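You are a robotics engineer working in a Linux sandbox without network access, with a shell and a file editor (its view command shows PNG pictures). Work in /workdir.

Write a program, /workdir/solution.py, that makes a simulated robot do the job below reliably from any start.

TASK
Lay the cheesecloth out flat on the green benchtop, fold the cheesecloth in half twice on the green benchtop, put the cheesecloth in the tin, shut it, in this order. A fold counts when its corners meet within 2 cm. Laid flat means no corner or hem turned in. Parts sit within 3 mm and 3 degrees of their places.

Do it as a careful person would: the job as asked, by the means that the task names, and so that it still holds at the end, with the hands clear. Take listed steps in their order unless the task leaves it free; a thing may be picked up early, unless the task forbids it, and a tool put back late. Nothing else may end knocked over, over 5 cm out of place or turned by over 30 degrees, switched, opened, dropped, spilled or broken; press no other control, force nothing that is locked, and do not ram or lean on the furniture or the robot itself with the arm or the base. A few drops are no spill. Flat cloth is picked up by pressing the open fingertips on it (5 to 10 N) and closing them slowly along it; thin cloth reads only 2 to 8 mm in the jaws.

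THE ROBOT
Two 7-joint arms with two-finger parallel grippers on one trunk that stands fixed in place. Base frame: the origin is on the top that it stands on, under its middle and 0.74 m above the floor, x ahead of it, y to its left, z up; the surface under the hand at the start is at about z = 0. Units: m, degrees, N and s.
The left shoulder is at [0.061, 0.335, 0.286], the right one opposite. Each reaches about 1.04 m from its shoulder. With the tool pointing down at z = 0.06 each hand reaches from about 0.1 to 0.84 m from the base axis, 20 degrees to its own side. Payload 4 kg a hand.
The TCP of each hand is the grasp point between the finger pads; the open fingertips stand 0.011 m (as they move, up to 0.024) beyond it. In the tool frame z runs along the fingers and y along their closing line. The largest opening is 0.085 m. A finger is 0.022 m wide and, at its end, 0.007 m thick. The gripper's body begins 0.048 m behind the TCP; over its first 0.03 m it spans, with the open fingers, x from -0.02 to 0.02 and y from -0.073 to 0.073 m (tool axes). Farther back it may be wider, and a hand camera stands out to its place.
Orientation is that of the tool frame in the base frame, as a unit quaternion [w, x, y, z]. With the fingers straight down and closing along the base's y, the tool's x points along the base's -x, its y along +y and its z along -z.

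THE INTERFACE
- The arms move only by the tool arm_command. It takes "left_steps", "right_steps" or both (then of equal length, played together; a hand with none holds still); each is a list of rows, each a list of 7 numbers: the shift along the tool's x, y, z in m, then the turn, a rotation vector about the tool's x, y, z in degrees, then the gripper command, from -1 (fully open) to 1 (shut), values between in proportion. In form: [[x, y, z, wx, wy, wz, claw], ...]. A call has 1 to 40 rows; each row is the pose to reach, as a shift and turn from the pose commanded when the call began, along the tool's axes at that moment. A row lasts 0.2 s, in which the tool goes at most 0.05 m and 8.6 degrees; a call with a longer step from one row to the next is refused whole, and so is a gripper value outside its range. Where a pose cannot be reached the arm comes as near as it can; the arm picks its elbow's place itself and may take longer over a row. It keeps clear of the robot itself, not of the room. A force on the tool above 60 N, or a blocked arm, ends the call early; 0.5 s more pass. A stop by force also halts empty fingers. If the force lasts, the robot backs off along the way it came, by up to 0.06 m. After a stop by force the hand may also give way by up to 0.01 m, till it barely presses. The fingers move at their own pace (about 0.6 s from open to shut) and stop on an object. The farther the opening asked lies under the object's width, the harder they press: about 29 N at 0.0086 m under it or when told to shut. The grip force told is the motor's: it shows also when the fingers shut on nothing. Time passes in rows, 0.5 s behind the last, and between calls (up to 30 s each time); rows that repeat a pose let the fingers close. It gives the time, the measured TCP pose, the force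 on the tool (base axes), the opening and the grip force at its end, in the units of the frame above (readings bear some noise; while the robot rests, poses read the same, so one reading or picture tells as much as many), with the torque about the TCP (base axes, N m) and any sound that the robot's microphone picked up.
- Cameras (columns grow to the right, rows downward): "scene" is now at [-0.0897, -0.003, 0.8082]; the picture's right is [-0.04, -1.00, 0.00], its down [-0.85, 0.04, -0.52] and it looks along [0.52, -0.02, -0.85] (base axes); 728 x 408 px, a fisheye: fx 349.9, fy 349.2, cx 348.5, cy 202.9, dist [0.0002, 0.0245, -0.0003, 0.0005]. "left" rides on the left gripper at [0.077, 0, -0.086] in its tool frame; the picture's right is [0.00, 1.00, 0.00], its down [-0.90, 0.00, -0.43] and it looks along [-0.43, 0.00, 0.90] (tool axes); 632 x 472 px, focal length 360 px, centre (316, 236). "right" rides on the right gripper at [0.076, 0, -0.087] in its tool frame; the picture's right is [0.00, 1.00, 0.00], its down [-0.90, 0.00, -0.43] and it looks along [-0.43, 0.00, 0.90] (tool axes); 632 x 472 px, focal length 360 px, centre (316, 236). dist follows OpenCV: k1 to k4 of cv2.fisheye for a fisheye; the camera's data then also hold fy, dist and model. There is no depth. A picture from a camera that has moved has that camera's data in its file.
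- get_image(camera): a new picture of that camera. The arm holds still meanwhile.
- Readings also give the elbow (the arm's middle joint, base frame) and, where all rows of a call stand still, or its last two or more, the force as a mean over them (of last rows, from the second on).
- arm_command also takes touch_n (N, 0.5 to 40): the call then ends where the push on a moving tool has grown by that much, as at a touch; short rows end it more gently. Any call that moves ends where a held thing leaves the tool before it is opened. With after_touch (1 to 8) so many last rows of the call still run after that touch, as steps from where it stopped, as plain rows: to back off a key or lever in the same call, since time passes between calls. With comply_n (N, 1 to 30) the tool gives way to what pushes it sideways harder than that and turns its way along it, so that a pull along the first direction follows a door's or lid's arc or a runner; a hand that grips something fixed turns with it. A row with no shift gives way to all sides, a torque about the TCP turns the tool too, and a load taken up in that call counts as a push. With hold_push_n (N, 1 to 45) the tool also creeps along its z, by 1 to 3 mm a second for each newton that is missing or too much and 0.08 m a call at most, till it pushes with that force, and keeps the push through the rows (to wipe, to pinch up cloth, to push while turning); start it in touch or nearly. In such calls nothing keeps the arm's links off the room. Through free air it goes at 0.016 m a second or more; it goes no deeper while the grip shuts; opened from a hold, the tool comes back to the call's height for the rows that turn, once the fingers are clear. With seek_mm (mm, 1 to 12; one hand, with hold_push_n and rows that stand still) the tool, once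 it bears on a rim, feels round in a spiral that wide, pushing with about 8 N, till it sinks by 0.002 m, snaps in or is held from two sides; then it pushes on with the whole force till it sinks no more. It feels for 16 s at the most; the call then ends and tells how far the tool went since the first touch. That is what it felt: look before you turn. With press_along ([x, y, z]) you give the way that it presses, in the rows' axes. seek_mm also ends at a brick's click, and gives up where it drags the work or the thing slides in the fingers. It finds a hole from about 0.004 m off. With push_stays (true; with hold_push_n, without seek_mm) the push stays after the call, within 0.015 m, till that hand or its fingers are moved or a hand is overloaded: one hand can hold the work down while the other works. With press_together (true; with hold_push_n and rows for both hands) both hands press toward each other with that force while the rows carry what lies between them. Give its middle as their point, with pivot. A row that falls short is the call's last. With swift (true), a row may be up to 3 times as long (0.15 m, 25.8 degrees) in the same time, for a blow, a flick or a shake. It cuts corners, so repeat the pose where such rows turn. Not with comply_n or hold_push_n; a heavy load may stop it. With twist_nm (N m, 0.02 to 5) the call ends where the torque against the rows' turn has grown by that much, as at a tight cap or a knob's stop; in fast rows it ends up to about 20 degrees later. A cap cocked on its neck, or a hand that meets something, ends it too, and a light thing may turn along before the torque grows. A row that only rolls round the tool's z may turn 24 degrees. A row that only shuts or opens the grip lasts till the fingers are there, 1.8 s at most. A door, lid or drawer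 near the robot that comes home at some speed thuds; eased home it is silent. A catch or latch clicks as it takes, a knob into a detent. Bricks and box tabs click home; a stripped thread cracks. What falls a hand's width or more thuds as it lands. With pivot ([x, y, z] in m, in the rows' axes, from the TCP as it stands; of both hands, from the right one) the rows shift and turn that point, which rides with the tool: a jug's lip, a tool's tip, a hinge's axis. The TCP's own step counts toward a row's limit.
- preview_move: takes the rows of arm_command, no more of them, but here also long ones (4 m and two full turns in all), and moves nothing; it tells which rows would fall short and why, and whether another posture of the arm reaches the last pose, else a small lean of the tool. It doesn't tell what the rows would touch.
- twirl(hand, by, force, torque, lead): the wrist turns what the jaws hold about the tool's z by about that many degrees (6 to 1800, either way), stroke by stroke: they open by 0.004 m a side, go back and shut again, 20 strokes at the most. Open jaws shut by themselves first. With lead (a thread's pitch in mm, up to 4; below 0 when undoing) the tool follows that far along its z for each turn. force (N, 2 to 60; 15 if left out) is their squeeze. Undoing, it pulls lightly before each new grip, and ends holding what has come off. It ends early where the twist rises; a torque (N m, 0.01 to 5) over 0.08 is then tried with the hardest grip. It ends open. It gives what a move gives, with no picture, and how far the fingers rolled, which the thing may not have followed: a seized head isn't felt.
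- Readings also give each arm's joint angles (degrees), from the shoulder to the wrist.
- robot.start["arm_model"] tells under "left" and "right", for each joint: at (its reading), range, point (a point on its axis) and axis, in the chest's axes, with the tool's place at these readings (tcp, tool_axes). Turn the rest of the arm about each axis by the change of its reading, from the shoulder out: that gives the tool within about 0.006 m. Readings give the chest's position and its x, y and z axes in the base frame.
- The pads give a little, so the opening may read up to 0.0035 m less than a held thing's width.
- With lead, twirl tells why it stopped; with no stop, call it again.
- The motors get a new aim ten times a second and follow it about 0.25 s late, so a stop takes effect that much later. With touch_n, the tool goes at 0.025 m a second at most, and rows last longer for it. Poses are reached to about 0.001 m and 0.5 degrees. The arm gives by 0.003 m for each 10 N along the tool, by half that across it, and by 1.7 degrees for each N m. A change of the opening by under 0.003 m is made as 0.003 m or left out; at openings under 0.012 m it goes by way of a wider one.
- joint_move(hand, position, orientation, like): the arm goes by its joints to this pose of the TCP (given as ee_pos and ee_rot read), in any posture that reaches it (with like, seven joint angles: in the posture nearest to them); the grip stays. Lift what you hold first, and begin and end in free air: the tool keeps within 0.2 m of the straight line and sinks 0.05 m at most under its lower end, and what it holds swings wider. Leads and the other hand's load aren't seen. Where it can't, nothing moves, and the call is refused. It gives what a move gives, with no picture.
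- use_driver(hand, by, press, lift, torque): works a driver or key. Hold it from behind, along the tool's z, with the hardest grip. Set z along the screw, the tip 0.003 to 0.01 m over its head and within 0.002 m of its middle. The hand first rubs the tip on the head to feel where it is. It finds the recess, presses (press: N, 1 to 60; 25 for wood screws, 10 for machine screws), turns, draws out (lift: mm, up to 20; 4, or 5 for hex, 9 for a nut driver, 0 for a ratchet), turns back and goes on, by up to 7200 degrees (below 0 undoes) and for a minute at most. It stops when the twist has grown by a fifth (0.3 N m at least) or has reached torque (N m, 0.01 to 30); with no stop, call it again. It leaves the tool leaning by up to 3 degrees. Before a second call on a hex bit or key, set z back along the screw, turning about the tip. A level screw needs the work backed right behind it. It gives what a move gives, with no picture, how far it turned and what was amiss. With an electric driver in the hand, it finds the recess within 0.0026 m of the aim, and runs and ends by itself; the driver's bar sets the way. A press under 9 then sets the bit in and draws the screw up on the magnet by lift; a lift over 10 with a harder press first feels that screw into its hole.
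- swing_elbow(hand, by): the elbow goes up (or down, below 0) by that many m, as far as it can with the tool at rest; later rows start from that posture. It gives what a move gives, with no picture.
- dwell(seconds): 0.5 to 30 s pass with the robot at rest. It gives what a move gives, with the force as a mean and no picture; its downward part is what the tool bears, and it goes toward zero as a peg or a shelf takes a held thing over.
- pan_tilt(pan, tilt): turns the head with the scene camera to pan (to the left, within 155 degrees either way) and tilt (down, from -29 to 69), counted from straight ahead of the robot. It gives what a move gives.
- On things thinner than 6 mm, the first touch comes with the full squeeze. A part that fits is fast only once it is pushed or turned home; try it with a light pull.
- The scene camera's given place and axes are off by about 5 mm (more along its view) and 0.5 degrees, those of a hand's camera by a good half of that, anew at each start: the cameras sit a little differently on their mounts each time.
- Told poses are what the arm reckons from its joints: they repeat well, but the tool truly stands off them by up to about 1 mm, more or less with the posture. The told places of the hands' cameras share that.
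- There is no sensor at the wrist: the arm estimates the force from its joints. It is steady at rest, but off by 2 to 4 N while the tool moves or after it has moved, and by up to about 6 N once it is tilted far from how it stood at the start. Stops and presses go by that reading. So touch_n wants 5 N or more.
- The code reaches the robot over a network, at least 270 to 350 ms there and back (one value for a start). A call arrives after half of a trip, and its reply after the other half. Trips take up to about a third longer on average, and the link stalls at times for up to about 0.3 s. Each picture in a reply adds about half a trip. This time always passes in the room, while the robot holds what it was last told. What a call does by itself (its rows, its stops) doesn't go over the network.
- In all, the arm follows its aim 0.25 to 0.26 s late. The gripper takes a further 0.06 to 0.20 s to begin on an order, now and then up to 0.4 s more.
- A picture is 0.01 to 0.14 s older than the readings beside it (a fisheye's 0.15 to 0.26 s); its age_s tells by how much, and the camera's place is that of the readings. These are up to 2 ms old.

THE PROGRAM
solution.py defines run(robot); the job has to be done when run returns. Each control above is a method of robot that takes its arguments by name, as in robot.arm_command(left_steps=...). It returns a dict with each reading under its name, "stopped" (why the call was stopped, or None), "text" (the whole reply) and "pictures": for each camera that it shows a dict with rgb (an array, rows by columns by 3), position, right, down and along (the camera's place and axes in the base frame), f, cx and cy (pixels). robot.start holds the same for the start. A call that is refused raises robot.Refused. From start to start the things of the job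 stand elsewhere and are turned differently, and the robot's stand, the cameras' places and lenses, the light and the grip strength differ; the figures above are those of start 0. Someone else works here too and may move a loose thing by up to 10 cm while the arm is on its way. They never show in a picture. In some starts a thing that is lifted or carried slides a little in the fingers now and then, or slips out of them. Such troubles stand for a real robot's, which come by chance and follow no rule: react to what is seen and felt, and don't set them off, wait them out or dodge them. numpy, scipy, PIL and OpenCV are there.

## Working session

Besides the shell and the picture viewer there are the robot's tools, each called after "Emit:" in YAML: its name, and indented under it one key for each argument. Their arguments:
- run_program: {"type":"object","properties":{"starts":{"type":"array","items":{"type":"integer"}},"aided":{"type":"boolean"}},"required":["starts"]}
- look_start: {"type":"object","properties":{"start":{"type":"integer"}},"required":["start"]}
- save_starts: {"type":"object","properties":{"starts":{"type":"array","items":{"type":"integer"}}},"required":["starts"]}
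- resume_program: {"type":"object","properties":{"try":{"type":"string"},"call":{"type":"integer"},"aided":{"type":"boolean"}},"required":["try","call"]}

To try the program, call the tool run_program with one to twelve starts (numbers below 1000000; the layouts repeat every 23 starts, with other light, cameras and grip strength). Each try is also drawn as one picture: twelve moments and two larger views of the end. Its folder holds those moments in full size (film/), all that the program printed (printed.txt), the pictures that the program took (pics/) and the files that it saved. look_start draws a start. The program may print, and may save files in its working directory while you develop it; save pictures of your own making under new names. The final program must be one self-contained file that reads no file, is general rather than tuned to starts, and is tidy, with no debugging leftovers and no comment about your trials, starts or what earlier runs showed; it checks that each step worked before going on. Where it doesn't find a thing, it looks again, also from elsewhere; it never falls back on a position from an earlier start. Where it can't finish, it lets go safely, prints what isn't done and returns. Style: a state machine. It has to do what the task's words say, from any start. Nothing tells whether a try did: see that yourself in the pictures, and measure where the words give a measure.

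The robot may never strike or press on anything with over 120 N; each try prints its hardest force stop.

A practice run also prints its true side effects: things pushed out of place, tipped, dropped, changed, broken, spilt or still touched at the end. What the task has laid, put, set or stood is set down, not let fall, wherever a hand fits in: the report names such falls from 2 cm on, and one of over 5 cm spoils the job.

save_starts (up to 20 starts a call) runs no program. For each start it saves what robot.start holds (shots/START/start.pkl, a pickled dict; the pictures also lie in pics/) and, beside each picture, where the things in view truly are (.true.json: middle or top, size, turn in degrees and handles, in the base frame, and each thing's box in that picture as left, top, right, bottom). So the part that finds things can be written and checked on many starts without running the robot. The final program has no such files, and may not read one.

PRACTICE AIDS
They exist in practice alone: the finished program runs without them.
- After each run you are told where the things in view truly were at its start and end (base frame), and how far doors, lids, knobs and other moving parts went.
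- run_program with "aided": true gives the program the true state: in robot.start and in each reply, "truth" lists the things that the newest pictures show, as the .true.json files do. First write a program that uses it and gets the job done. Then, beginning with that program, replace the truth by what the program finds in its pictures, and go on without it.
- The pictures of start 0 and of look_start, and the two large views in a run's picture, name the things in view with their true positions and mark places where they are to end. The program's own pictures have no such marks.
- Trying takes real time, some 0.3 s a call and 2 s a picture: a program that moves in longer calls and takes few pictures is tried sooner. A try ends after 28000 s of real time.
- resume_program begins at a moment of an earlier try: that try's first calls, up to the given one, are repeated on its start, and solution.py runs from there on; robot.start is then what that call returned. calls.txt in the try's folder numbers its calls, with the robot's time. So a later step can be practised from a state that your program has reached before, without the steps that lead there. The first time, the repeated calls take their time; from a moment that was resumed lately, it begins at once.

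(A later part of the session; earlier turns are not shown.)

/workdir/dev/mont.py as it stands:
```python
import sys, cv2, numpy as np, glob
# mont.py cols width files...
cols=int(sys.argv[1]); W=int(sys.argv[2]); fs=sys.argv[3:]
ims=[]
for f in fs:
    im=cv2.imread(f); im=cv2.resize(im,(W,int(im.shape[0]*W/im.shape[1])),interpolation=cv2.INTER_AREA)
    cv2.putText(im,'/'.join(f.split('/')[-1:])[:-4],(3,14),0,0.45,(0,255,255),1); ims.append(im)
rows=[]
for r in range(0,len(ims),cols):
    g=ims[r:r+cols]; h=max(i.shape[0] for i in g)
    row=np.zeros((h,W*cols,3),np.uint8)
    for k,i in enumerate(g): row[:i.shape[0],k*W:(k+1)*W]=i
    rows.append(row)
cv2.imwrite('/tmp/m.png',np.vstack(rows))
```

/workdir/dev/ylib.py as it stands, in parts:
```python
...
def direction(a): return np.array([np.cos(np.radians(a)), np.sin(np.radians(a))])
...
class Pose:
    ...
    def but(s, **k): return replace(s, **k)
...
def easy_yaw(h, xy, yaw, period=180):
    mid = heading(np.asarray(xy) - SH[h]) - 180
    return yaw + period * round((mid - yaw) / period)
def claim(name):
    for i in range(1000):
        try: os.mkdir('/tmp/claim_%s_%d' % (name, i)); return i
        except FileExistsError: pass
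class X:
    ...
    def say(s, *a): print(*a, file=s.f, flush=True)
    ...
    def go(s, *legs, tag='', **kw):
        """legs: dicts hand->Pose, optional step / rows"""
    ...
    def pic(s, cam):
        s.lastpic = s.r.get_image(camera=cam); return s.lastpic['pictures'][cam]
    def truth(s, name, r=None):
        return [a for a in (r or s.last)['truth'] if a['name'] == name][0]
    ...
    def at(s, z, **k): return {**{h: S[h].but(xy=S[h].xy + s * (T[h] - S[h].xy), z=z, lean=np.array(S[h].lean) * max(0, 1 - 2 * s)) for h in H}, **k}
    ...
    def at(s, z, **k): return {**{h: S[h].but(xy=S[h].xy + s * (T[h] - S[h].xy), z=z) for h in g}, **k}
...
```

```bash
cd /workdir; for r in runs/02[1-3]*; do echo == $r; cut -c1-170 $r/log.txt; done; python dev/mont.py 4 470 $(for r in runs/02[1-3]*; do ls $r/pics/*t.png | tail -4; done)
```

```text
== runs/021_start157
variant 0
[[0.595, -0.192, 0.006], [0.584, 0.152, 0.015], [0.596, 0.151, 0.001], [0.589, -0.196, 0.001]]
press    t=207.0  ('l', [0.4, 0.42, 0.25], [0.0, 0.9, 0.4], 0.0393, 19) ('r', [0.506, -0.181, -0.001], [-3.0, -0.5, 7.9], 0.0452, 27)
plough   t=209.0  ('l', [0.4, 0.42, 0.25], [0.3, 0.8, 0.5], 0.0393, 19) ('r', [0.509, -0.161, 0.002], [0.1, -3.8, 12.9], 0.0079, 24)
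fold     t=215.9  ('l', [0.4, 0.42, 0.25], [-0.4, 0.9, 0.4], 0.0393, 19) ('r', [0.51, 0.116, 0.012], [-0.1, -0.3, 4.4], 0.005, -19)
   c [[0.587, 0.112, 0.047], [0.586, 0.151, 0.014], [0.595, 0.151, 0.001], [0.552, 0.072, 0.006]]
   c [[0.597, 0.147, 0.016], [0.588, 0.151, 0.012], [0.595, 0.151, 0.001], [0.579, 0.131, 0.032]]
   c [[0.599, 0.149, 0.005], [0.591, 0.152, 0.004], [0.595, 0.151, 0.001], [0.585, 0.14, 0.019]]
iron     t=222.3  ('l', [0.4, 0.42, 0.25], [0.0, 1.0, 0.3], 0.0393, 19) ('r', [0.509, 0.168, 0.004], [2.4, -2.4, 4.4], 0.03, -27)
FOLD2 0.0233 [[0.598, 0.149, 0.005], [0.591, 0.152, 0.005], [0.595, 0.151, 0.001], [0.585, 0.14, 0.019]]
outline [[0.591, -0.024], [0.598, 0.149], [0.419, 0.155], [0.415, -0.019]]
press    t=238.6  ('l', [0.504, -0.007, -0.002], [-3.8, 2.4, 13.1], 0.0465, -34) ('r', [0.372, -0.3, 0.199], [0.8, -0.4, 0.1], 0.0851, 11)
plough   t=241.0  ('l', [0.507, 0.013, 0.002], [0.6, -3.5, 13.7], 0.0096, -32) ('r', [0.372, -0.3, 0.199], [0.7, -0.4, 0.0], 0.0851, 10)
  SHORT left  [0.504 0.021 0.01 ] Pose(xy=array([0.50734567, 0.0160289 ]), z=0.02, yaw=-181.62728332239357, gap=0.0, lean=array([-0.11359053, -3.99838682])) 
   c [[0.602, 0.153, 0.004], [0.595, 0.156, 0.004], [0.599, 0.155, 0.001], [0.588, 0.145, 0.019]]
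hang     t=246.3  ('l', [0.51, 0.114, 0.234], [0.4, 0.7, -0.9], 0.0096, -21) ('r', [0.372, -0.3, 0.199], [0.8, -0.4, 0.0], 0.0851, 10)
   c 0.0743 [[0.554, 0.114, 0.069], [0.521, 0.089, 0.057], [0.542, 0.069, 0.046], [0.539, 0.128, 0.091]]
   c 0.0747 [[0.503, 0.474, 0.067], [0.477, 0.443, 0.052], [0.501, 0.429, 0.042], [0.485, 0.484, 0.09]]
down     t=257.9  ('l', [0.479, 0.32, 0.014], [0.6, 2.2, 0.2], 0.0096, 6) ('r', [0.372, -0.3, 0.199], [0.7, -0.4, 0.0], 0.0851, 10)
   c 0.0488 [[0.537, 0.435, 0.007], [0.496, 0.451, 0.01], [0.523, 0.421, 0.005], [0.507, 0.451, 0.04]]
IN 0.0475 [[0.538, 0.436, 0.007], [0.496, 0.452, 0.01], [0.523, 0.422, 0.005], [0.509, 0.452, 0.039]] {'name': 'cheesecloth', 'centre': [0.46, 0.382, 0.021], 'corners': [
== runs/022_start157
variant 1
[[0.595, -0.192, 0.006], [0.584, 0.152, 0.015], [0.596, 0.151, 0.001], [0.589, -0.196, 0.001]]
press    t=208.0  ('l', [0.4, 0.42, 0.25], [0.4, 1.3, 0.8], 0.0393, 19) ('r', [0.532, -0.182, -0.001], [-2.4, -2.1, 11.2], 0.0455, 25)
plough   t=210.0  ('l', [0.4, 0.42, 0.25], [0.2, 1.3, 0.8], 0.0393, 19) ('r', [0.535, -0.16, 0.002], [1.2, -4.1, 12.4], 0.0083, 22)
fold     t=217.2  ('l', [0.4, 0.42, 0.25], [0.1, 1.3, 0.7], 0.0393, 19) ('r', [0.534, 0.114, 0.011], [2.0, -0.1, 3.2], 0.0059, -19)
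   c [[0.586, 0.129, 0.039], [0.587, 0.15, 0.014], [0.596, 0.149, 0.001], [0.553, 0.114, 0.028]]
   c [[0.595, 0.144, 0.018], [0.59, 0.15, 0.01], [0.596, 0.149, 0.001], [0.565, 0.13, 0.02]]
   c [[0.595, 0.147, 0.009], [0.59, 0.151, 0.008], [0.595, 0.15, 0.001], [0.576, 0.139, 0.017]]
iron     t=223.5  ('l', [0.4, 0.42, 0.25], [0.4, 1.2, 0.9], 0.0393, 19) ('r', [0.535, 0.166, 0.004], [0.9, -0.9, 3.2], 0.03, -28)
FOLD2 0.0276 [[0.595, 0.147, 0.009], [0.59, 0.151, 0.008], [0.595, 0.15, 0.001], [0.576, 0.138, 0.017]]
outline [[0.592, -0.025], [0.595, 0.15], [0.419, 0.154], [0.415, -0.022]]
press    t=239.1  ('l', [0.43, -0.008, -0.002], [-4.7, 3.6, 14.5], 0.0502, -3) ('r', [0.37, -0.3, 0.202], [1.3, 0.4, 1.9], 0.0851, 8)
plough   t=241.0  ('l', [0.45, 0.008, 0.002], [-0.4, 1.0, 14.6], 0.0033, -1) ('r', [0.37, -0.3, 0.202], [1.2, 0.5, 2.0], 0.0851, 8)
  SHORT left  [0.45  0.012 0.011] Pose(xy=array([0.45232885, 0.01021963]), z=0.02, yaw=-225.97102193107918, gap=0.0, lean=array([-2.8759535 , -2.78008839])) 
   c [[0.597, 0.148, 0.009], [0.592, 0.152, 0.007], [0.597, 0.151, 0.001], [0.578, 0.14, 0.016]]
hang     t=246.8  ('l', [0.523, 0.077, 0.308], [1.7, 2.2, -1.0], 0.0033, 16) ('r', [0.37, -0.3, 0.202], [1.2, 0.5, 2.0], 0.0851, 8)
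   c 0.0467 [[0.533, 0.076, 0.102], [0.525, 0.079, 0.099], [0.514, 0.065, 0.093], [0.548, 0.085, 0.118]]
   c 0.0506 [[0.555, 0.475, 0.1], [0.545, 0.477, 0.097], [0.536, 0.459, 0.091], [0.57, 0.486, 0.117]]
down     t=260.2  ('l', [0.411, 0.308, 0.014], [0.9, 1.9, 0.4], 0.0033, 38) ('r', [0.37, -0.3, 0.202], [1.2, 0.5, 2.0], 0.0851, 8)
   c 0.0285 [[0.517, 0.46, 0.009], [0.512, 0.461, 0.007], [0.52, 0.449, 0.005], [0.537, 0.448, 0.011]]
IN 0.0275 [[0.518, 0.461, 0.009], [0.513, 0.461, 0.007], [0.521, 0.449, 0.005], [0.537, 0.448, 0.01]] {'name': 'cheesecloth', 'centre': [0.458, 0.375, 0.017], 'corners': 
== runs/023_start157
variant 2
[[0.595, -0.192, 0.006], [0.584, 0.152, 0.015], [0.596, 0.151, 0.001], [0.589, -0.196, 0.001]]
press    t=207.0  ('l', [0.4, 0.42, 0.25], [0.4, 1.4, 0.7], 0.0393, 19) ('r', [0.52, -0.183, -0.0], [-2.1, -1.3, 8.7], 0.0399, 26)
plough   t=209.0  ('l', [0.4, 0.42, 0.25], [0.6, 1.3, 0.8], 0.0393, 19) ('r', [0.522, -0.165, 0.002], [-0.1, -3.1, 12.7], 0.0073, 24)
fold     t=215.4  ('l', [0.4, 0.42, 0.25], [0.2, 1.2, 0.7], 0.0393, 19) ('r', [0.523, 0.12, 0.01], [0.2, -1.4, 2.8], 0.0069, -20)
   c [[0.594, 0.118, 0.036], [0.588, 0.151, 0.013], [0.595, 0.151, 0.001], [0.579, 0.09, 0.007]]
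   c [[0.597, 0.145, 0.02], [0.588, 0.151, 0.012], [0.595, 0.151, 0.001], [0.581, 0.124, 0.034]]
   c [[0.599, 0.148, 0.005], [0.591, 0.152, 0.005], [0.595, 0.151, 0.001], [0.588, 0.145, 0.019]]
iron     t=221.5  ('l', [0.4, 0.42, 0.25], [0.2, 1.3, 0.7], 0.0393, 19) ('r', [0.523, 0.166, 0.005], [-0.2, -1.4, 4.6], 0.03, -28)
FOLD2 0.0218 [[0.599, 0.148, 0.005], [0.592, 0.151, 0.005], [0.595, 0.151, 0.001], [0.588, 0.143, 0.02]]
outline [[0.591, -0.024], [0.599, 0.148], [0.419, 0.156], [0.415, -0.02]]
press    t=236.7  ('l', [0.582, 0.13, -0.005], [-1.2, 4.5, 13.5], 0.0617, 32) ('r', [0.369, -0.299, 0.201], [0.4, 0.6, 0.7], 0.0851, 9)
plough   t=239.4  ('l', [0.562, 0.106, 0.002], [0.0, 0.7, 16.8], 0.0053, 30) ('r', [0.369, -0.299, 0.201], [0.5, 0.5, 0.6], 0.0851, 9)
  SHORT left  [0.557 0.106 0.009] Pose(xy=array([0.55986981, 0.10400762]), z=0.02, yaw=-226.30195267257886, gap=0.0, lean=array([2.89196276, 2.76343109])) 
   c [[0.558, 0.108, 0.018], [0.551, 0.115, 0.022], [0.554, 0.111, 0.013], [0.557, 0.106, 0.056]]
hang     t=245.4  ('l', [0.489, 0.036, 0.307], [0.5, -0.1, -2.9], 0.0043, 13) ('r', [0.369, -0.299, 0.201], [0.4, 0.6, 0.7], 0.0851, 9)
   c 0.0436 [[0.489, 0.038, 0.316], [0.482, 0.045, 0.321], [0.485, 0.042, 0.312], [0.486, 0.035, 0.355]]
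   c 0.0436 [[0.401, 0.298, 0.318], [0.392, 0.304, 0.322], [0.396, 0.302, 0.313], [0.398, 0.295, 0.356]]
down     t=257.6  ('l', [0.528, 0.461, 0.014], [-0.2, -1.4, 0.2], 0.0043, 64) ('r', [0.37, -0.299, 0.201], [0.5, 0.5, 0.7], 0.0851, 9)
   c 0.0436 [[0.529, 0.463, 0.023], [0.521, 0.469, 0.027], [0.525, 0.466, 0.018], [0.526, 0.459, 0.061]]
IN 0.0311 [[0.553, 0.5, 0.009], [0.536, 0.495, 0.014], [0.549, 0.498, 0.005], [0.55, 0.49, 0.035]] {'name': 'cheesecloth', 'centre': [0.483, 0.408, 0.008], 'corners': [[0
```

View /tmp/m.png

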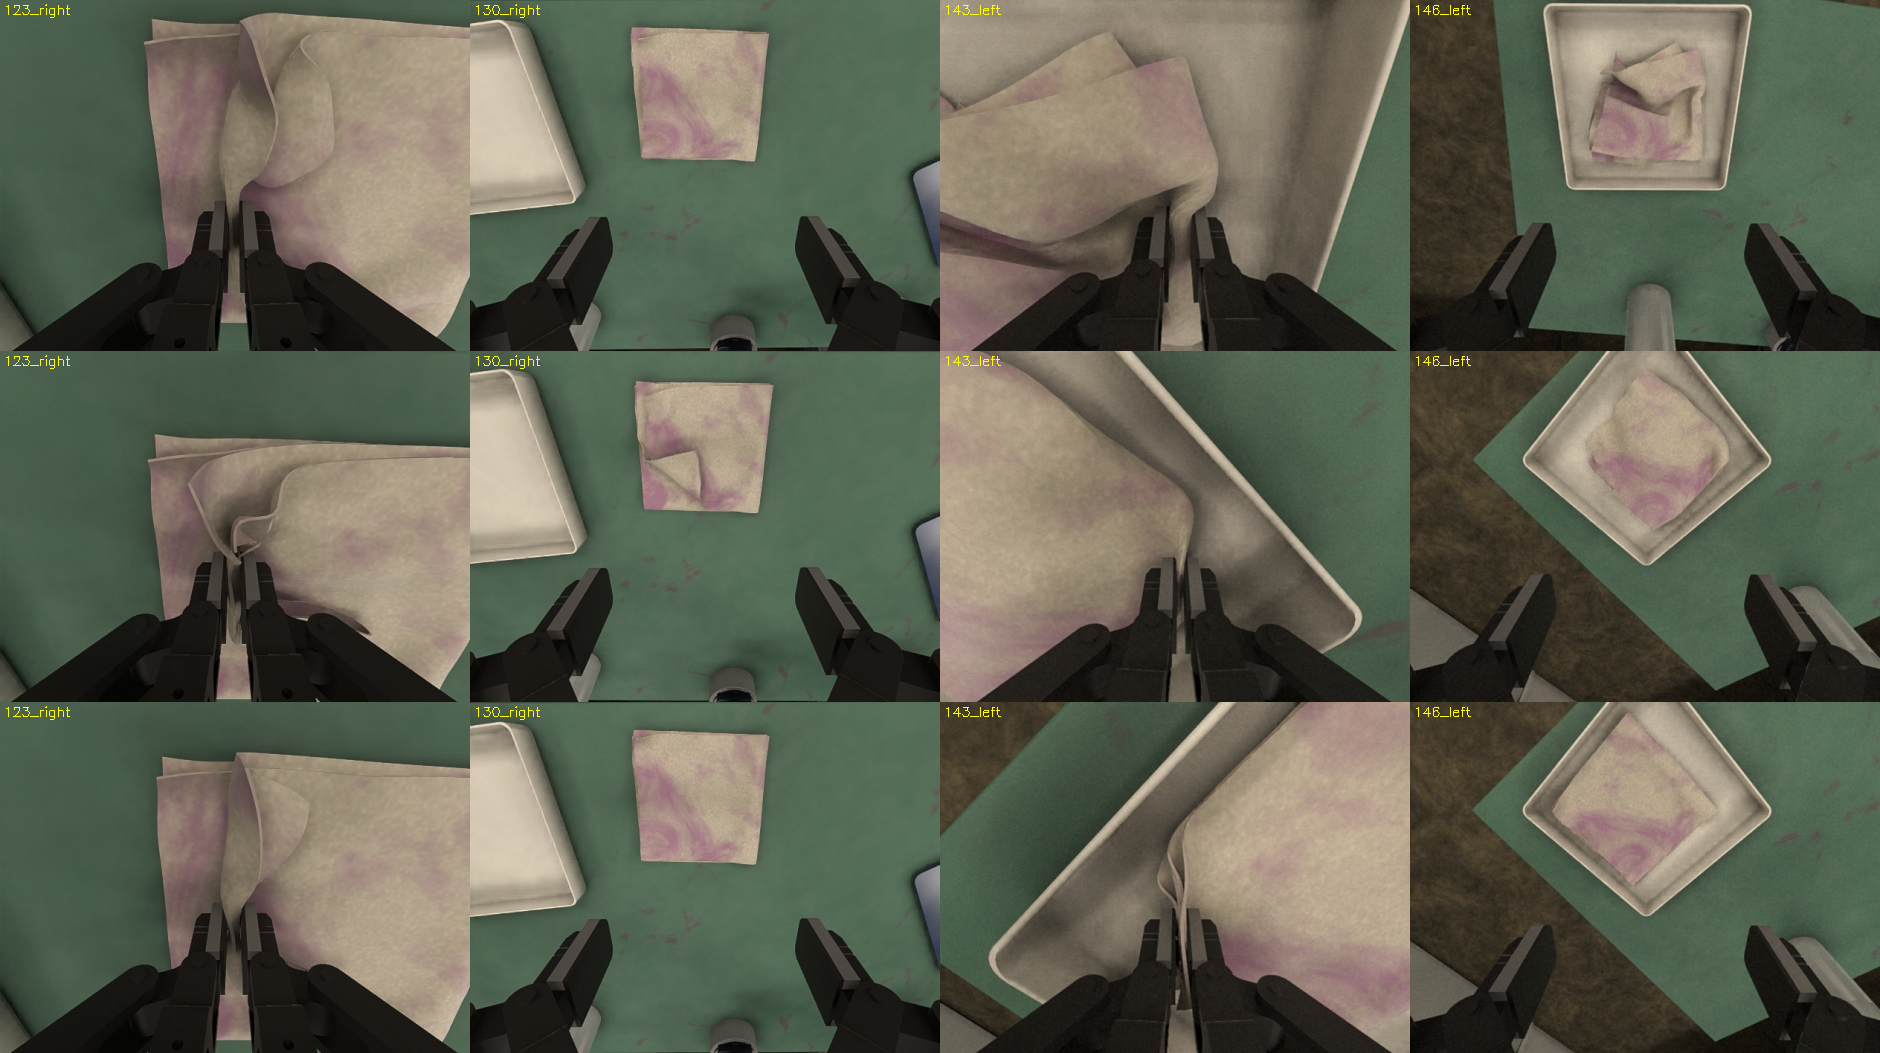

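```bash
cd /workdir; sed -n 113,150p runs/023_start157/calls.txt | cut -c1-110; head -5 runs/023_start157/calls.txt | cut -c1-200; wc -l runs/023_start157/calls.txt; tail -32 runs/023_start157/calls.txt | cut -c1-100
```

```text
113 257.9 s get_image
114 260.2 s arm_command
115 262.3 s arm_command
116 262.7 s get_image
1 6.7 s arm_command
2 8.8 s arm_command
3 10.5 s arm_command
4 18.2 s arm_command
5 19.8 s arm_command
116 runs/023_start157/calls.txt
85 194.8 s get_image
86 199.1 s arm_command
87 199.5 s get_image
88 202.0 s arm_command
89 203.7 s arm_command
90 205.4 s arm_command
91 207.0 s arm_command
92 209.0 s arm_command
93 210.3 s arm_command
94 215.4 s arm_command
95 215.8 s get_image
96 217.5 s arm_command
97 219.6 s arm_command
98 221.5 s arm_command
99 222.9 s arm_command
100 225.2 s arm_command
101 225.6 s get_image
102 228.9 s arm_command
103 232.6 s arm_command
104 235.0 s arm_command
105 236.7 s arm_command
106 239.4 s arm_command
107 240.9 s arm_command
108 245.4 s arm_command
109 245.8 s get_image
110 250.3 s arm_command
111 250.7 s get_image
112 257.6 s arm_command
113 257.9 s get_image
114 260.2 s arm_command
115 262.3 s arm_command
116 262.7 s get_image
```

```bash
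cd /workdir/dev; cat > e14.py <<'EOF'
def main(x):
    v = claim('e14'); off, dyaw = [(0, 0), (0.001, 0), (0.002, 0), (0.003, 0), (0.005, 0), (0, 1.5)][v]; h = 'left'
    x.pic('scene'); lid = x.truth('blue tin lid', x.lastpic); tin = x.truth('tin', x.lastpic); x.say(v, off, dyaw, lid, tin)
    L = np.array(lid['centre'][:2]); C = np.array(tin['centre'][:2])
    x.go({'right': Pose(np.array([0.45, -0.45]), 0.25, -180, 0.04), h: x.at[h].but(z=0.25)})
    g = Pose(L, 0.2, easy_yaw(h, L, lid['yaw'], 90), 0.06)
    x.go({h: g}); x.pic(h)
    x.go({h: g.but(z=0.06, xy=L - 0.17 * direction(g.yaw))}); x.pic(h)
    x.go({h: g.but(z=0.07)}); x.go({h: g.but(z=0.0)}, tag='touch', touch_n=6)
    z = x.at[h].z; x.pic(h)
    x.go({h: g.but(z=z + 0.003)}, {h: g.but(z=z + 0.003, gap=0.), 'rows': 2}, {h: g.but(z=z + 0.003, gap=0.), 'rows': 3}, tag='grip'); x.pic(h)
    x.go({h: x.at[h].but(z=0.13), 'step': 0.02}, tag='up'); x.pic('scene'); x.say(x.truth('blue tin lid', x.lastpic))
    turn = (tin['yaw'] - lid['yaw'] + 45) % 90 - 45 + dyaw
    P = x.at[h].but(xy=C + off * direction(tin['yaw']), yaw=g.yaw + turn)
    x.go({h: P, 'step': 0.025}, {h: P.but(z=z + 0.055)}); x.pic(h); x.say(x.truth('blue tin lid', x.lastpic))
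    x.go({h: P.but(z=z + 0.02), 'step': 0.004}, tag='down', touch_n=10); x.pic(h); x.say(x.truth('blue tin lid', x.lastpic), x.last['text'][-300:])
    x.go({h: x.at[h].but(gap=0.06), 'rows': 3}, {h: x.at[h].but(gap=0.06, z=0.25)}); x.pic(h); x.say(x.truth('blue tin lid', x.lastpic), x.truth('tin', x.lastpic))
EOF
cat ylib.py e14.py > ../solution.py; rm -rf /tmp/claim_*
```

```text
(no output)
```

Emit:
run_program:
  starts: [2,25,48,71,94,117]
  aided: true

```text
start 2: the program ran to its end; ended at 39 s after 17 calls; force stops 0; side effects: none; picture: runs/024_start2/film.png
truly, at the start (base frame, m): cheesecloth middle [0.336, 0.224, 0.02], its own corners [[0.254, 0.161, 0.001], [0.264, 0.288, 0.001], [0.283, 0.318, 0.037], [0.417, 0.129, 0.001]], 28% lying open; green benchtop top [0.18, 0.25, 0.0], turned -90.0 degrees; cloth tin top [0.262, 0.541, 0.004], turned -98.0 degrees; tin middle [0.262, 0.541, 0.023], turned -98.0 degrees; blue tin lid middle [0.224, -0.03, 0.022], turned 95.0 degrees
truly, at the end (base frame, m): cheesecloth middle [0.336, 0.224, 0.02], its own corners [[0.254, 0.161, 0.001], [0.264, 0.288, 0.001], [0.283, 0.318, 0.037], [0.417, 0.129, 0.001]], 28% lying open; green benchtop top [0.18, 0.25, 0.0], turned -90.0 degrees; cloth tin top [0.262, 0.541, 0.004], turned -98.0 degrees; tin middle [0.262, 0.541, 0.023], turned -98.0 degrees; blue tin lid middle [0.25, -0.113, 0.022], turned 94.0 degrees

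start 25: the program ran to its end; ended at 42 s after 19 calls; force stops 0; side effects: none; picture: runs/024_start25/film.png
truly, at the start (base frame, m): cheesecloth middle [0.336, 0.224, 0.02], its own corners [[0.254, 0.161, 0.001], [0.264, 0.288, 0.001], [0.283, 0.318, 0.037], [0.417, 0.129, 0.001]], 28% lying open; green benchtop top [0.18, 0.25, 0.0], turned -90.0 degrees; cloth tin top [0.262, 0.541, 0.004], turned -98.0 degrees; tin middle [0.262, 0.541, 0.023], turned -98.0 degrees; blue tin lid middle [0.224, -0.03, 0.022], turned 95.0 degrees
truly, at the end (base frame, m): cheesecloth middle [0.336, 0.224, 0.02], its own corners [[0.254, 0.161, 0.001], [0.264, 0.288, 0.001], [0.283, 0.318, 0.037], [0.417, 0.129, 0.001]], 28% lying open; green benchtop top [0.18, 0.25, 0.0], turned -90.0 degrees; tin middle [0.262, 0.541, 0.023], turned -98.0 degrees; blue tin lid middle [0.263, 0.541, 0.059], turned 81.0 degrees

start 48: the program ran to its end; ended at 43 s after 19 calls; force stops 0; side effects: none; picture: runs/024_start48/film.png
truly, at the start (base frame, m): cheesecloth middle [0.336, 0.224, 0.02], its own corners [[0.254, 0.161, 0.001], [0.264, 0.288, 0.001], [0.283, 0.318, 0.037], [0.417, 0.129, 0.001]], 28% lying open; green benchtop top [0.18, 0.25, 0.0], turned -90.0 degrees; cloth tin top [0.262, 0.541, 0.004], turned -98.0 degrees; tin middle [0.262, 0.541, 0.023], turned -98.0 degrees; blue tin lid middle [0.224, -0.029, 0.022], turned 95.0 degrees
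truly, at the end (base frame, m): cheesecloth middle [0.336, 0.224, 0.02], its own corners [[0.254, 0.161, 0.001], [0.264, 0.288, 0.001], [0.283, 0.318, 0.037], [0.417, 0.129, 0.001]], 28% lying open; green benchtop top [0.18, 0.25, 0.0], turned -90.0 degrees; tin middle [0.262, 0.541, 0.023], turned -98.0 degrees; blue tin lid middle [0.263, 0.541, 0.059], turned 82.0 degrees

start 71: the program ran to its end; ended at 45 s after 19 calls; force stops 0; side effects: none; picture: runs/024_start71/film.png
truly, at the start (base frame, m): cheesecloth middle [0.336, 0.224, 0.02], its own corners [[0.254, 0.161, 0.001], [0.264, 0.288, 0.001], [0.283, 0.318, 0.037], [0.417, 0.129, 0.001]], 28% lying open; green benchtop top [0.18, 0.25, 0.0], turned -90.0 degrees; cloth tin top [0.262, 0.541, 0.004], turned -98.0 degrees; tin middle [0.262, 0.541, 0.023], turned -98.0 degrees; blue tin lid middle [0.224, -0.03, 0.022], turned 95.0 degrees
truly, at the end (base frame, m): cheesecloth middle [0.336, 0.224, 0.02], its own corners [[0.254, 0.161, 0.001], [0.264, 0.288, 0.001], [0.283, 0.318, 0.037], [0.417, 0.129, 0.001]], 28% lying open; green benchtop top [0.18, 0.25, 0.0], turned -90.0 degrees; tin middle [0.263, 0.542, 0.023], turned -99.0 degrees; blue tin lid middle [0.264, 0.543, 0.059], turned 81.0 degrees

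start 94: the program ran to its end; ended at 42 s after 19 calls; force stops 0; side effects: none; picture: runs/024_start94/film.png
truly, at the start (base frame, m): cheesecloth middle [0.336, 0.224, 0.02], its own corners [[0.254, 0.161, 0.001], [0.264, 0.288, 0.001], [0.283, 0.318, 0.037], [0.417, 0.129, 0.001]], 28% lying open; green benchtop top [0.18, 0.25, 0.0], turned -90.0 degrees; cloth tin top [0.262, 0.541, 0.004], turned -98.0 degrees; tin middle [0.262, 0.541, 0.023], turned -98.0 degrees; blue tin lid middle [0.224, -0.03, 0.022], turned 95.0 degrees
truly, at the end (base frame, m): cheesecloth middle [0.336, 0.224, 0.02], its own corners [[0.254, 0.161, 0.001], [0.264, 0.288, 0.001], [0.283, 0.318, 0.037], [0.417, 0.129, 0.001]], 28% lying open; green benchtop top [0.18, 0.25, 0.0], turned -90.0 degrees; tin middle [0.262, 0.541, 0.023], turned -98.0 degrees; blue tin lid middle [0.262, 0.536, 0.063], turned 82.0 degrees

start 117: the program ran to its end; ended at 42 s after 19 calls; force stops 0; side effects: none; picture: runs/024_start117/film.png
truly, at the start (base frame, m): cheesecloth middle [0.336, 0.224, 0.02], its own corners [[0.254, 0.161, 0.001], [0.264, 0.288, 0.001], [0.283, 0.318, 0.037], [0.417, 0.129, 0.001]], 28% lying open; green benchtop top [0.18, 0.25, 0.0], turned -90.0 degrees; cloth tin top [0.262, 0.541, 0.004], turned -98.0 degrees; tin middle [0.262, 0.541, 0.023], turned -98.0 degrees; blue tin lid middle [0.224, -0.03, 0.022], turned 95.0 degrees
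truly, at the end (base frame, m): cheesecloth middle [0.336, 0.224, 0.02], its own corners [[0.254, 0.161, 0.001], [0.264, 0.288, 0.001], [0.283, 0.318, 0.037], [0.417, 0.129, 0.001]], 28% lying open; green benchtop top [0.18, 0.25, 0.0], turned -90.0 degrees; cloth tin top [0.262, 0.541, 0.004], turned -98.0 degrees; tin middle [0.262, 0.541, 0.023], turned -98.0 degrees; blue tin lid middle [0.224, -0.029, 0.022], turned 95.0 degrees
```

```bash
cd /workdir; for r in runs/024*; do echo == $r; sed "s/'size': [^]]*\], //g; s/'box': [^]]*\]//g; s/'name': //g; s/('r'.*//" $r/log.txt | cut -c1-230; done; python dev/mont.py 4 470 $(ls runs/024_start2/pics/*.png | tail -9)
```

```text
== runs/024_start117
1 0.001 0 {'blue tin lid', 'centre': [0.224, -0.03, 0.022], 'yaw': 95.0, 'tilt': 0, 'foot_top_z': [0.0, 0.043]} {'tin', 'centre': [0.262, 0.541, 0.023], 'yaw': -98.0, 'tilt': 0, 'foot_top_z': [0.0, 0.045]}
touch    t=23.4 stopped in row 2 (left hand): the force on the tool changed by as much as was asked; the commanded pose now lies on the row's line, as far along as the tool got ('l', [0.224, -0.03, 0.006], [-2.8, 1.5, 3.4], 0.0603
grip     t=26.5  ('l', [0.224, -0.03, 0.011], [-2.3, 2.3, 3.0], 0.0355, -8) 
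  SHORT left up [ 0.225 -0.03   0.103] Pose(xy=array([ 0.224, -0.03 ]), z=0.13, yaw=-265.0, gap=0.0, lean=array([0., 0.])) 
up       t=28.8 stopped in row 6 (left hand): the held thing left the tool; the commanded pose is now the measured one ('l', [0.225, -0.03, 0.103], [-2.7, 0.3, 0.5], 0.0, -1) 
{'blue tin lid', 'centre': [0.224, -0.029, 0.022], 'yaw': 95.0, 'tilt': 0, 'foot_top_z': [0.0, 0.043]}
{'blue tin lid', 'centre': [0.224, -0.029, 0.022], 'yaw': 95.0, 'tilt': 0, 'foot_top_z': [0.0, 0.043]}
down     t=38.3  ('l', [0.262, 0.539, 0.026], [-0.7, 1.6, 2.9], 0.0, 130) 
{'blue tin lid', 'centre': [0.224, -0.029, 0.022], 'yaw': 95.0, 'tilt': 0, 'foot_top_z': [0.0, 0.043]}  0.1
right_joint angles: [17.8, 18.6, 47.2, 95.9, -14.1, 71.7, 32.2]
right_elbow: [0.1941, -0.2949, 0.6829]
left joints allow a turn about the tool's z of: [110.0, -360.0]
chest position: [-0.0, 0.0, 0.2859]
chest axes: [[1.0, 0.0, 0.0], [0.0, 1.0, 0.0], [0.0, 0.0, 1.0]]
head pan, tilt: [34.2, 68.8]
{'blue tin lid', 'centre': [0.224, -0.029, 0.022], 'yaw': 95.0, 'tilt': 0, 'foot_top_z': [0.0, 0.043]} {'tin', 'centre': [0.262, 0.541, 0.023], 'yaw': -98.0, 'tilt': 0, 'foot_top_z': [0.0, 0.045]}
== runs/024_start2
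2 0.002 0 {'blue tin lid', 'centre': [0.224, -0.03, 0.022], 'yaw': 95.0, 'tilt': 0, 'foot_top_z': [0.0, 0.043]} {'tin', 'centre': [0.262, 0.541, 0.023], 'yaw': -98.0, 'tilt': 0, 'foot_top_z': [0.0, 0.045]}
touch    t=25.5 stopped in row 2 (left hand): the force on the tool changed by as much as was asked; the commanded pose now lies on the row's line, as far along as the tool got ('l', [0.224, -0.03, 0.005], [3.7, -0.4, 2.2], 0.0616
grip     t=30.5  ('l', [0.225, -0.031, 0.011], [3.0, 0.2, 5.5], 0.0, -13) 
  SHORT left up [ 0.224 -0.03   0.046] Pose(xy=array([ 0.224, -0.03 ]), z=0.13, yaw=-265.0, gap=0.0, lean=array([0., 0.])) 
up       t=32.3 stopped in row 3 (left hand): the held thing left the tool; the commanded pose is now the measured one ('l', [0.224, -0.03, 0.046], [1.7, -1.6, -1.4], 0.0, -9) 
{'blue tin lid', 'centre': [0.25, -0.113, 0.022], 'yaw': 94.0, 'tilt': 0, 'foot_top_z': [0.0, 0.043]}
  SHORT left  [0.24  0.208 0.046] Pose(xy=array([0.26172165, 0.53901946]), z=0.060300047992993024, yaw=-278.0, gap=0.0, lean=array([0., 0.])) 
{'blue tin lid', 'centre': [0.25, -0.113, 0.022], 'yaw': 94.0, 'tilt': 0, 'foot_top_z': [0.0, 0.043]}
CRASH Traceback (most recent call last):
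  File "solution.py", line 132, in run
    try: main(x)
         ~~~~^^^
  File "solution.py", line 224, in main
    x.go({h: P.but(z=z + 0.02), 'step': 0.004}, tag='down', touch_n=10); x.pic(h); x.say(x.truth('blue tin lid', x.lastpic), x.last['text'][-300:])
    ~~~~^^^^^^^^^^^^^^^^^^^^^^^^^^^^^^^^^^^^^^^^^^^^^^^^^^^^^^^^^^^^^^^
  File "solution.py", line 89, in go
    return s.play(paths, tag, **kw)
           ~~~~~~^^^^^^^^^^^^^^^^^^
  File "solution.py", line 62, in play
    s.last = s.r.arm_command(**a, **{k: v for k, v in kw.items() if k != 'still'})
             ~~~~~~~~~~~~~~~^^^^^^^^^^^^^^^^^^^^^^^^^^^^^^^^^^^^^^^^^^^^^^^^^^^^^^
           ~~~~~~~~~~~~^^
Refused: row 1 steps farther than a row can; nothing moved

== runs/024_start25
3 0.003 0 {'blue tin lid', 'centre': [0.224, -0.03, 0.022], 'yaw': 95.0, 'tilt': 0, 'foot_top_z': [0.0, 0.043]} {'tin', 'centre': [0.262, 0.541, 0.023], 'yaw': -98.0, 'tilt': 0, 'foot_top_z': [0.0, 0.045]}
touch    t=23.0 stopped in row 2 (left hand): the force on the tool changed by as much as was asked; the commanded pose now lies on the row's line, as far along as the tool got ('l', [0.224, -0.03, 0.006], [-0.8, -0.1, 1.6], 0.060
grip     t=26.0  ('l', [0.224, -0.031, 0.01], [-0.2, 0.4, 2.0], 0.0356, -7) 
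up       t=28.6  ('l', [0.224, -0.03, 0.129], [0.1, -0.8, -2.4], 0.0356, 2) 
{'blue tin lid', 'centre': [0.225, -0.028, 0.14], 'yaw': 95.0, 'tilt': 0, 'foot_top_z': [0.118, 0.162]}
{'blue tin lid', 'centre': [0.261, 0.541, 0.073], 'yaw': 82.0, 'tilt': 0, 'foot_top_z': [0.051, 0.096]}
  SHORT left down [0.262 0.538 0.047] Pose(xy=array([0.26158248, 0.5380292 ]), z=0.025900192206814533, yaw=-278.0, gap=0.0, lean=array([0., 0.])) 
down     t=37.5 stopped in row 6 (left hand): the force on the tool changed by as much as was asked; the commanded pose now lies on the row's line, as far along as the tool got ('l', [0.262, 0.538, 0.047], [-0.7, 0.0, -1.4], 0.035
{'blue tin lid', 'centre': [0.262, 0.54, 0.059], 'yaw': 81.0, 'tilt': 0, 'foot_top_z': [0.037, 0.08]} 0.0]
chest position: [-0.0001, 0.0001, 0.2858]
chest axes: [[1.0, 0.0, 0.0], [0.0, 1.0, 0.0], [0.0, 0.0, 1.0]]
head pan, tilt: [22.7, 68.8]
stopped in row 6 (left hand): the force on the tool changed by as much as was asked; the commanded pose now lies on the row's line, as far along as the tool got
{'blue tin lid', 'centre': [0.263, 0.541, 0.059], 'yaw': 81.0, 'tilt': 0, 'foot_top_z': [0.037, 0.08]} {'tin', 'centre': [0.262, 0.541, 0.023], 'yaw': -98.0, 'tilt': 0, 'foot_top_z': [0.0, 0.045]}
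== runs/024_start48
5 0 1.5 {'blue tin lid', 'centre': [0.224, -0.029, 0.022], 'yaw': 95.0, 'tilt': 0, 'foot_top_z': [0.0, 0.043]} {'tin', 'centre': [0.262, 0.541, 0.023], 'yaw': -98.0, 'tilt': 0, 'foot_top_z': [0.0, 0.045]}
touch    t=24.1 stopped in row 2 (left hand): the force on the tool changed by as much as was asked; the commanded pose now lies on the row's line, as far along as the tool got ('l', [0.224, -0.03, 0.007], [0.4, 1.6, 3.9], 0.0562,
grip     t=27.0  ('l', [0.224, -0.029, 0.01], [-0.6, 1.1, 6.9], 0.0357, -27) 
up       t=30.0  ('l', [0.225, -0.028, 0.129], [-0.4, 1.5, -2.6], 0.0357, -16) 
{'blue tin lid', 'centre': [0.224, -0.029, 0.14], 'yaw': 95.0, 'tilt': 0, 'foot_top_z': [0.117, 0.162]}
{'blue tin lid', 'centre': [0.261, 0.54, 0.072], 'yaw': 84.0, 'tilt': 0, 'foot_top_z': [0.05, 0.095]}
  SHORT left down [0.262 0.541 0.054] Pose(xy=array([0.262, 0.541]), z=0.026600095973991045, yaw=-276.5, gap=0.0, lean=array([0., 0.])) 
down     t=38.8 stopped in row 4 (left hand): the force on the tool changed by as much as was asked; the commanded pose now lies on the row's line, as far along as the tool got ('l', [0.262, 0.541, 0.054], [1.5, 0.3, -3.4], 0.0357
{'blue tin lid', 'centre': [0.261, 0.54, 0.066], 'yaw': 83.0, 'tilt': 0, 'foot_top_z': [0.043, 0.088]} -360.0]
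chest position: [-0.0001, 0.0, 0.2859]
chest axes: [[1.0, 0.0, 0.0], [0.0, 1.0, 0.0], [0.0, 0.0, 1.0]]
head pan, tilt: [18.0, 68.8]
stopped in row 4 (left hand): the force on the tool changed by as much as was asked; the commanded pose now lies on the row's line, as far along as the tool got
{'blue tin lid', 'centre': [0.263, 0.541, 0.059], 'yaw': 82.0, 'tilt': 0, 'foot_top_z': [0.037, 0.08]} {'tin', 'centre': [0.262, 0.541, 0.023], 'yaw': -98.0, 'tilt': 0, 'foot_top_z': [0.0, 0.045]}
== runs/024_start71
0 0 0 {'blue tin lid', 'centre': [0.224, -0.03, 0.022], 'yaw': 95.0, 'tilt': 0, 'foot_top_z': [0.0, 0.043]} {'tin', 'centre': [0.262, 0.541, 0.023], 'yaw': -98.0, 'tilt': 0, 'foot_top_z': [0.0, 0.045]}
touch    t=24.9 stopped in row 2 (left hand): the force on the tool changed by as much as was asked; the commanded pose now lies on the row's line, as far along as the tool got ('l', [0.225, -0.031, 0.006], [-0.1, 3.2, 4.1], 0.056
grip     t=28.0  ('l', [0.224, -0.029, 0.009], [-0.6, 0.2, 2.7], 0.0356, -3) 
up       t=30.9  ('l', [0.223, -0.03, 0.129], [-0.1, 1.9, -2.9], 0.0356, 5) 
{'blue tin lid', 'centre': [0.223, -0.03, 0.141], 'yaw': 95.0, 'tilt': 0, 'foot_top_z': [0.119, 0.163]}
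{'blue tin lid', 'centre': [0.263, 0.543, 0.071], 'yaw': 81.0, 'tilt': 1, 'foot_top_z': [0.048, 0.094]}
  SHORT left down [0.263 0.541 0.051] Pose(xy=array([0.262, 0.541]), z=0.026099999999999998, yaw=-278.0, gap=0.0, lean=array([0., 0.])) 
down     t=39.8 stopped in row 5 (left hand): the force on the tool changed by as much as was asked; the commanded pose now lies on the row's line, as far along as the tool got ('l', [0.263, 0.541, 0.051], [0.6, 0.9, -2.8], 0.0356
{'blue tin lid', 'centre': [0.264, 0.542, 0.059], 'yaw': 81.0, 'tilt': 0, 'foot_top_z': [0.037, 0.08]} -360.0]
chest position: [0.0001, -0.0, 0.2857]
chest axes: [[1.0, 0.0, 0.0], [0.0, 1.0, 0.0], [0.0, 0.0, 1.0]]
head pan, tilt: [40.3, 65.2]
stopped in row 5 (left hand): the force on the tool changed by as much as was asked; the commanded pose now lies on the row's line, as far along as the tool got
{'blue tin lid', 'centre': [0.264, 0.543, 0.059], 'yaw': 81.0, 'tilt': 0, 'foot_top_z': [0.037, 0.08]} {'tin', 'centre': [0.263, 0.542, 0.023], 'yaw': -99.0, 'tilt': 0, 'foot_top_z': [0.0, 0.045]}
== runs/024_start94
4 0.005 0 {'blue tin lid', 'centre': [0.224, -0.03, 0.022], 'yaw': 95.0, 'tilt': 0, 'foot_top_z': [0.0, 0.043]} {'tin', 'centre': [0.262, 0.541, 0.023], 'yaw': -98.0, 'tilt': 0, 'foot_top_z': [0.0, 0.045]}
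touch    t=23.2 stopped in row 2 (left hand): the force on the tool changed by as much as was asked; the commanded pose now lies on the row's line, as far along as the tool got ('l', [0.224, -0.03, 0.006], [0.1, 1.4, 2.4], 0.0603,
grip     t=26.7  ('l', [0.224, -0.03, 0.01], [-0.1, 0.9, 3.5], 0.0356, -4) 
up       t=29.5  ('l', [0.224, -0.03, 0.129], [1.5, -1.0, -2.6], 0.0356, 4) 
{'blue tin lid', 'centre': [0.224, -0.029, 0.14], 'yaw': 95.0, 'tilt': 0, 'foot_top_z': [0.118, 0.161]}
{'blue tin lid', 'centre': [0.26, 0.538, 0.072], 'yaw': 82.0, 'tilt': 0, 'foot_top_z': [0.05, 0.094]}
  SHORT left down [0.262 0.535 0.052] Pose(xy=array([0.26130413, 0.53604866]), z=0.025800047992993024, yaw=-278.0, gap=0.0, lean=array([0., 0.])) 
down     t=38.1 stopped in row 5 (left hand): the force on the tool changed by as much as was asked; the commanded pose now lies on the row's line, as far along as the tool got ('l', [0.262, 0.535, 0.052], [0.1, 1.4, -1.9], 0.0356
{'blue tin lid', 'centre': [0.262, 0.537, 0.063], 'yaw': 81.0, 'tilt': 2, 'foot_top_z': [0.037, 0.088]} 60.0]
chest position: [0.0001, 0.0001, 0.2857]
chest axes: [[1.0, 0.0, 0.0], [0.0, 1.0, 0.0], [0.0, 0.0, 1.0]]
head pan, tilt: [38.9, 68.8]
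stopped in row 5 (left hand): the force on the tool changed by as much as was asked; the commanded pose now lies on the row's line, as far along as the tool got
{'blue tin lid', 'centre': [0.262, 0.536, 0.063], 'yaw': 82.0, 'tilt': 2, 'foot_top_z': [0.037, 0.088]} {'tin', 'centre': [0.262, 0.541, 0.023], 'yaw': -98.0, 'tilt': 0, 'foot_top_z': [0.0, 0.045]}
```

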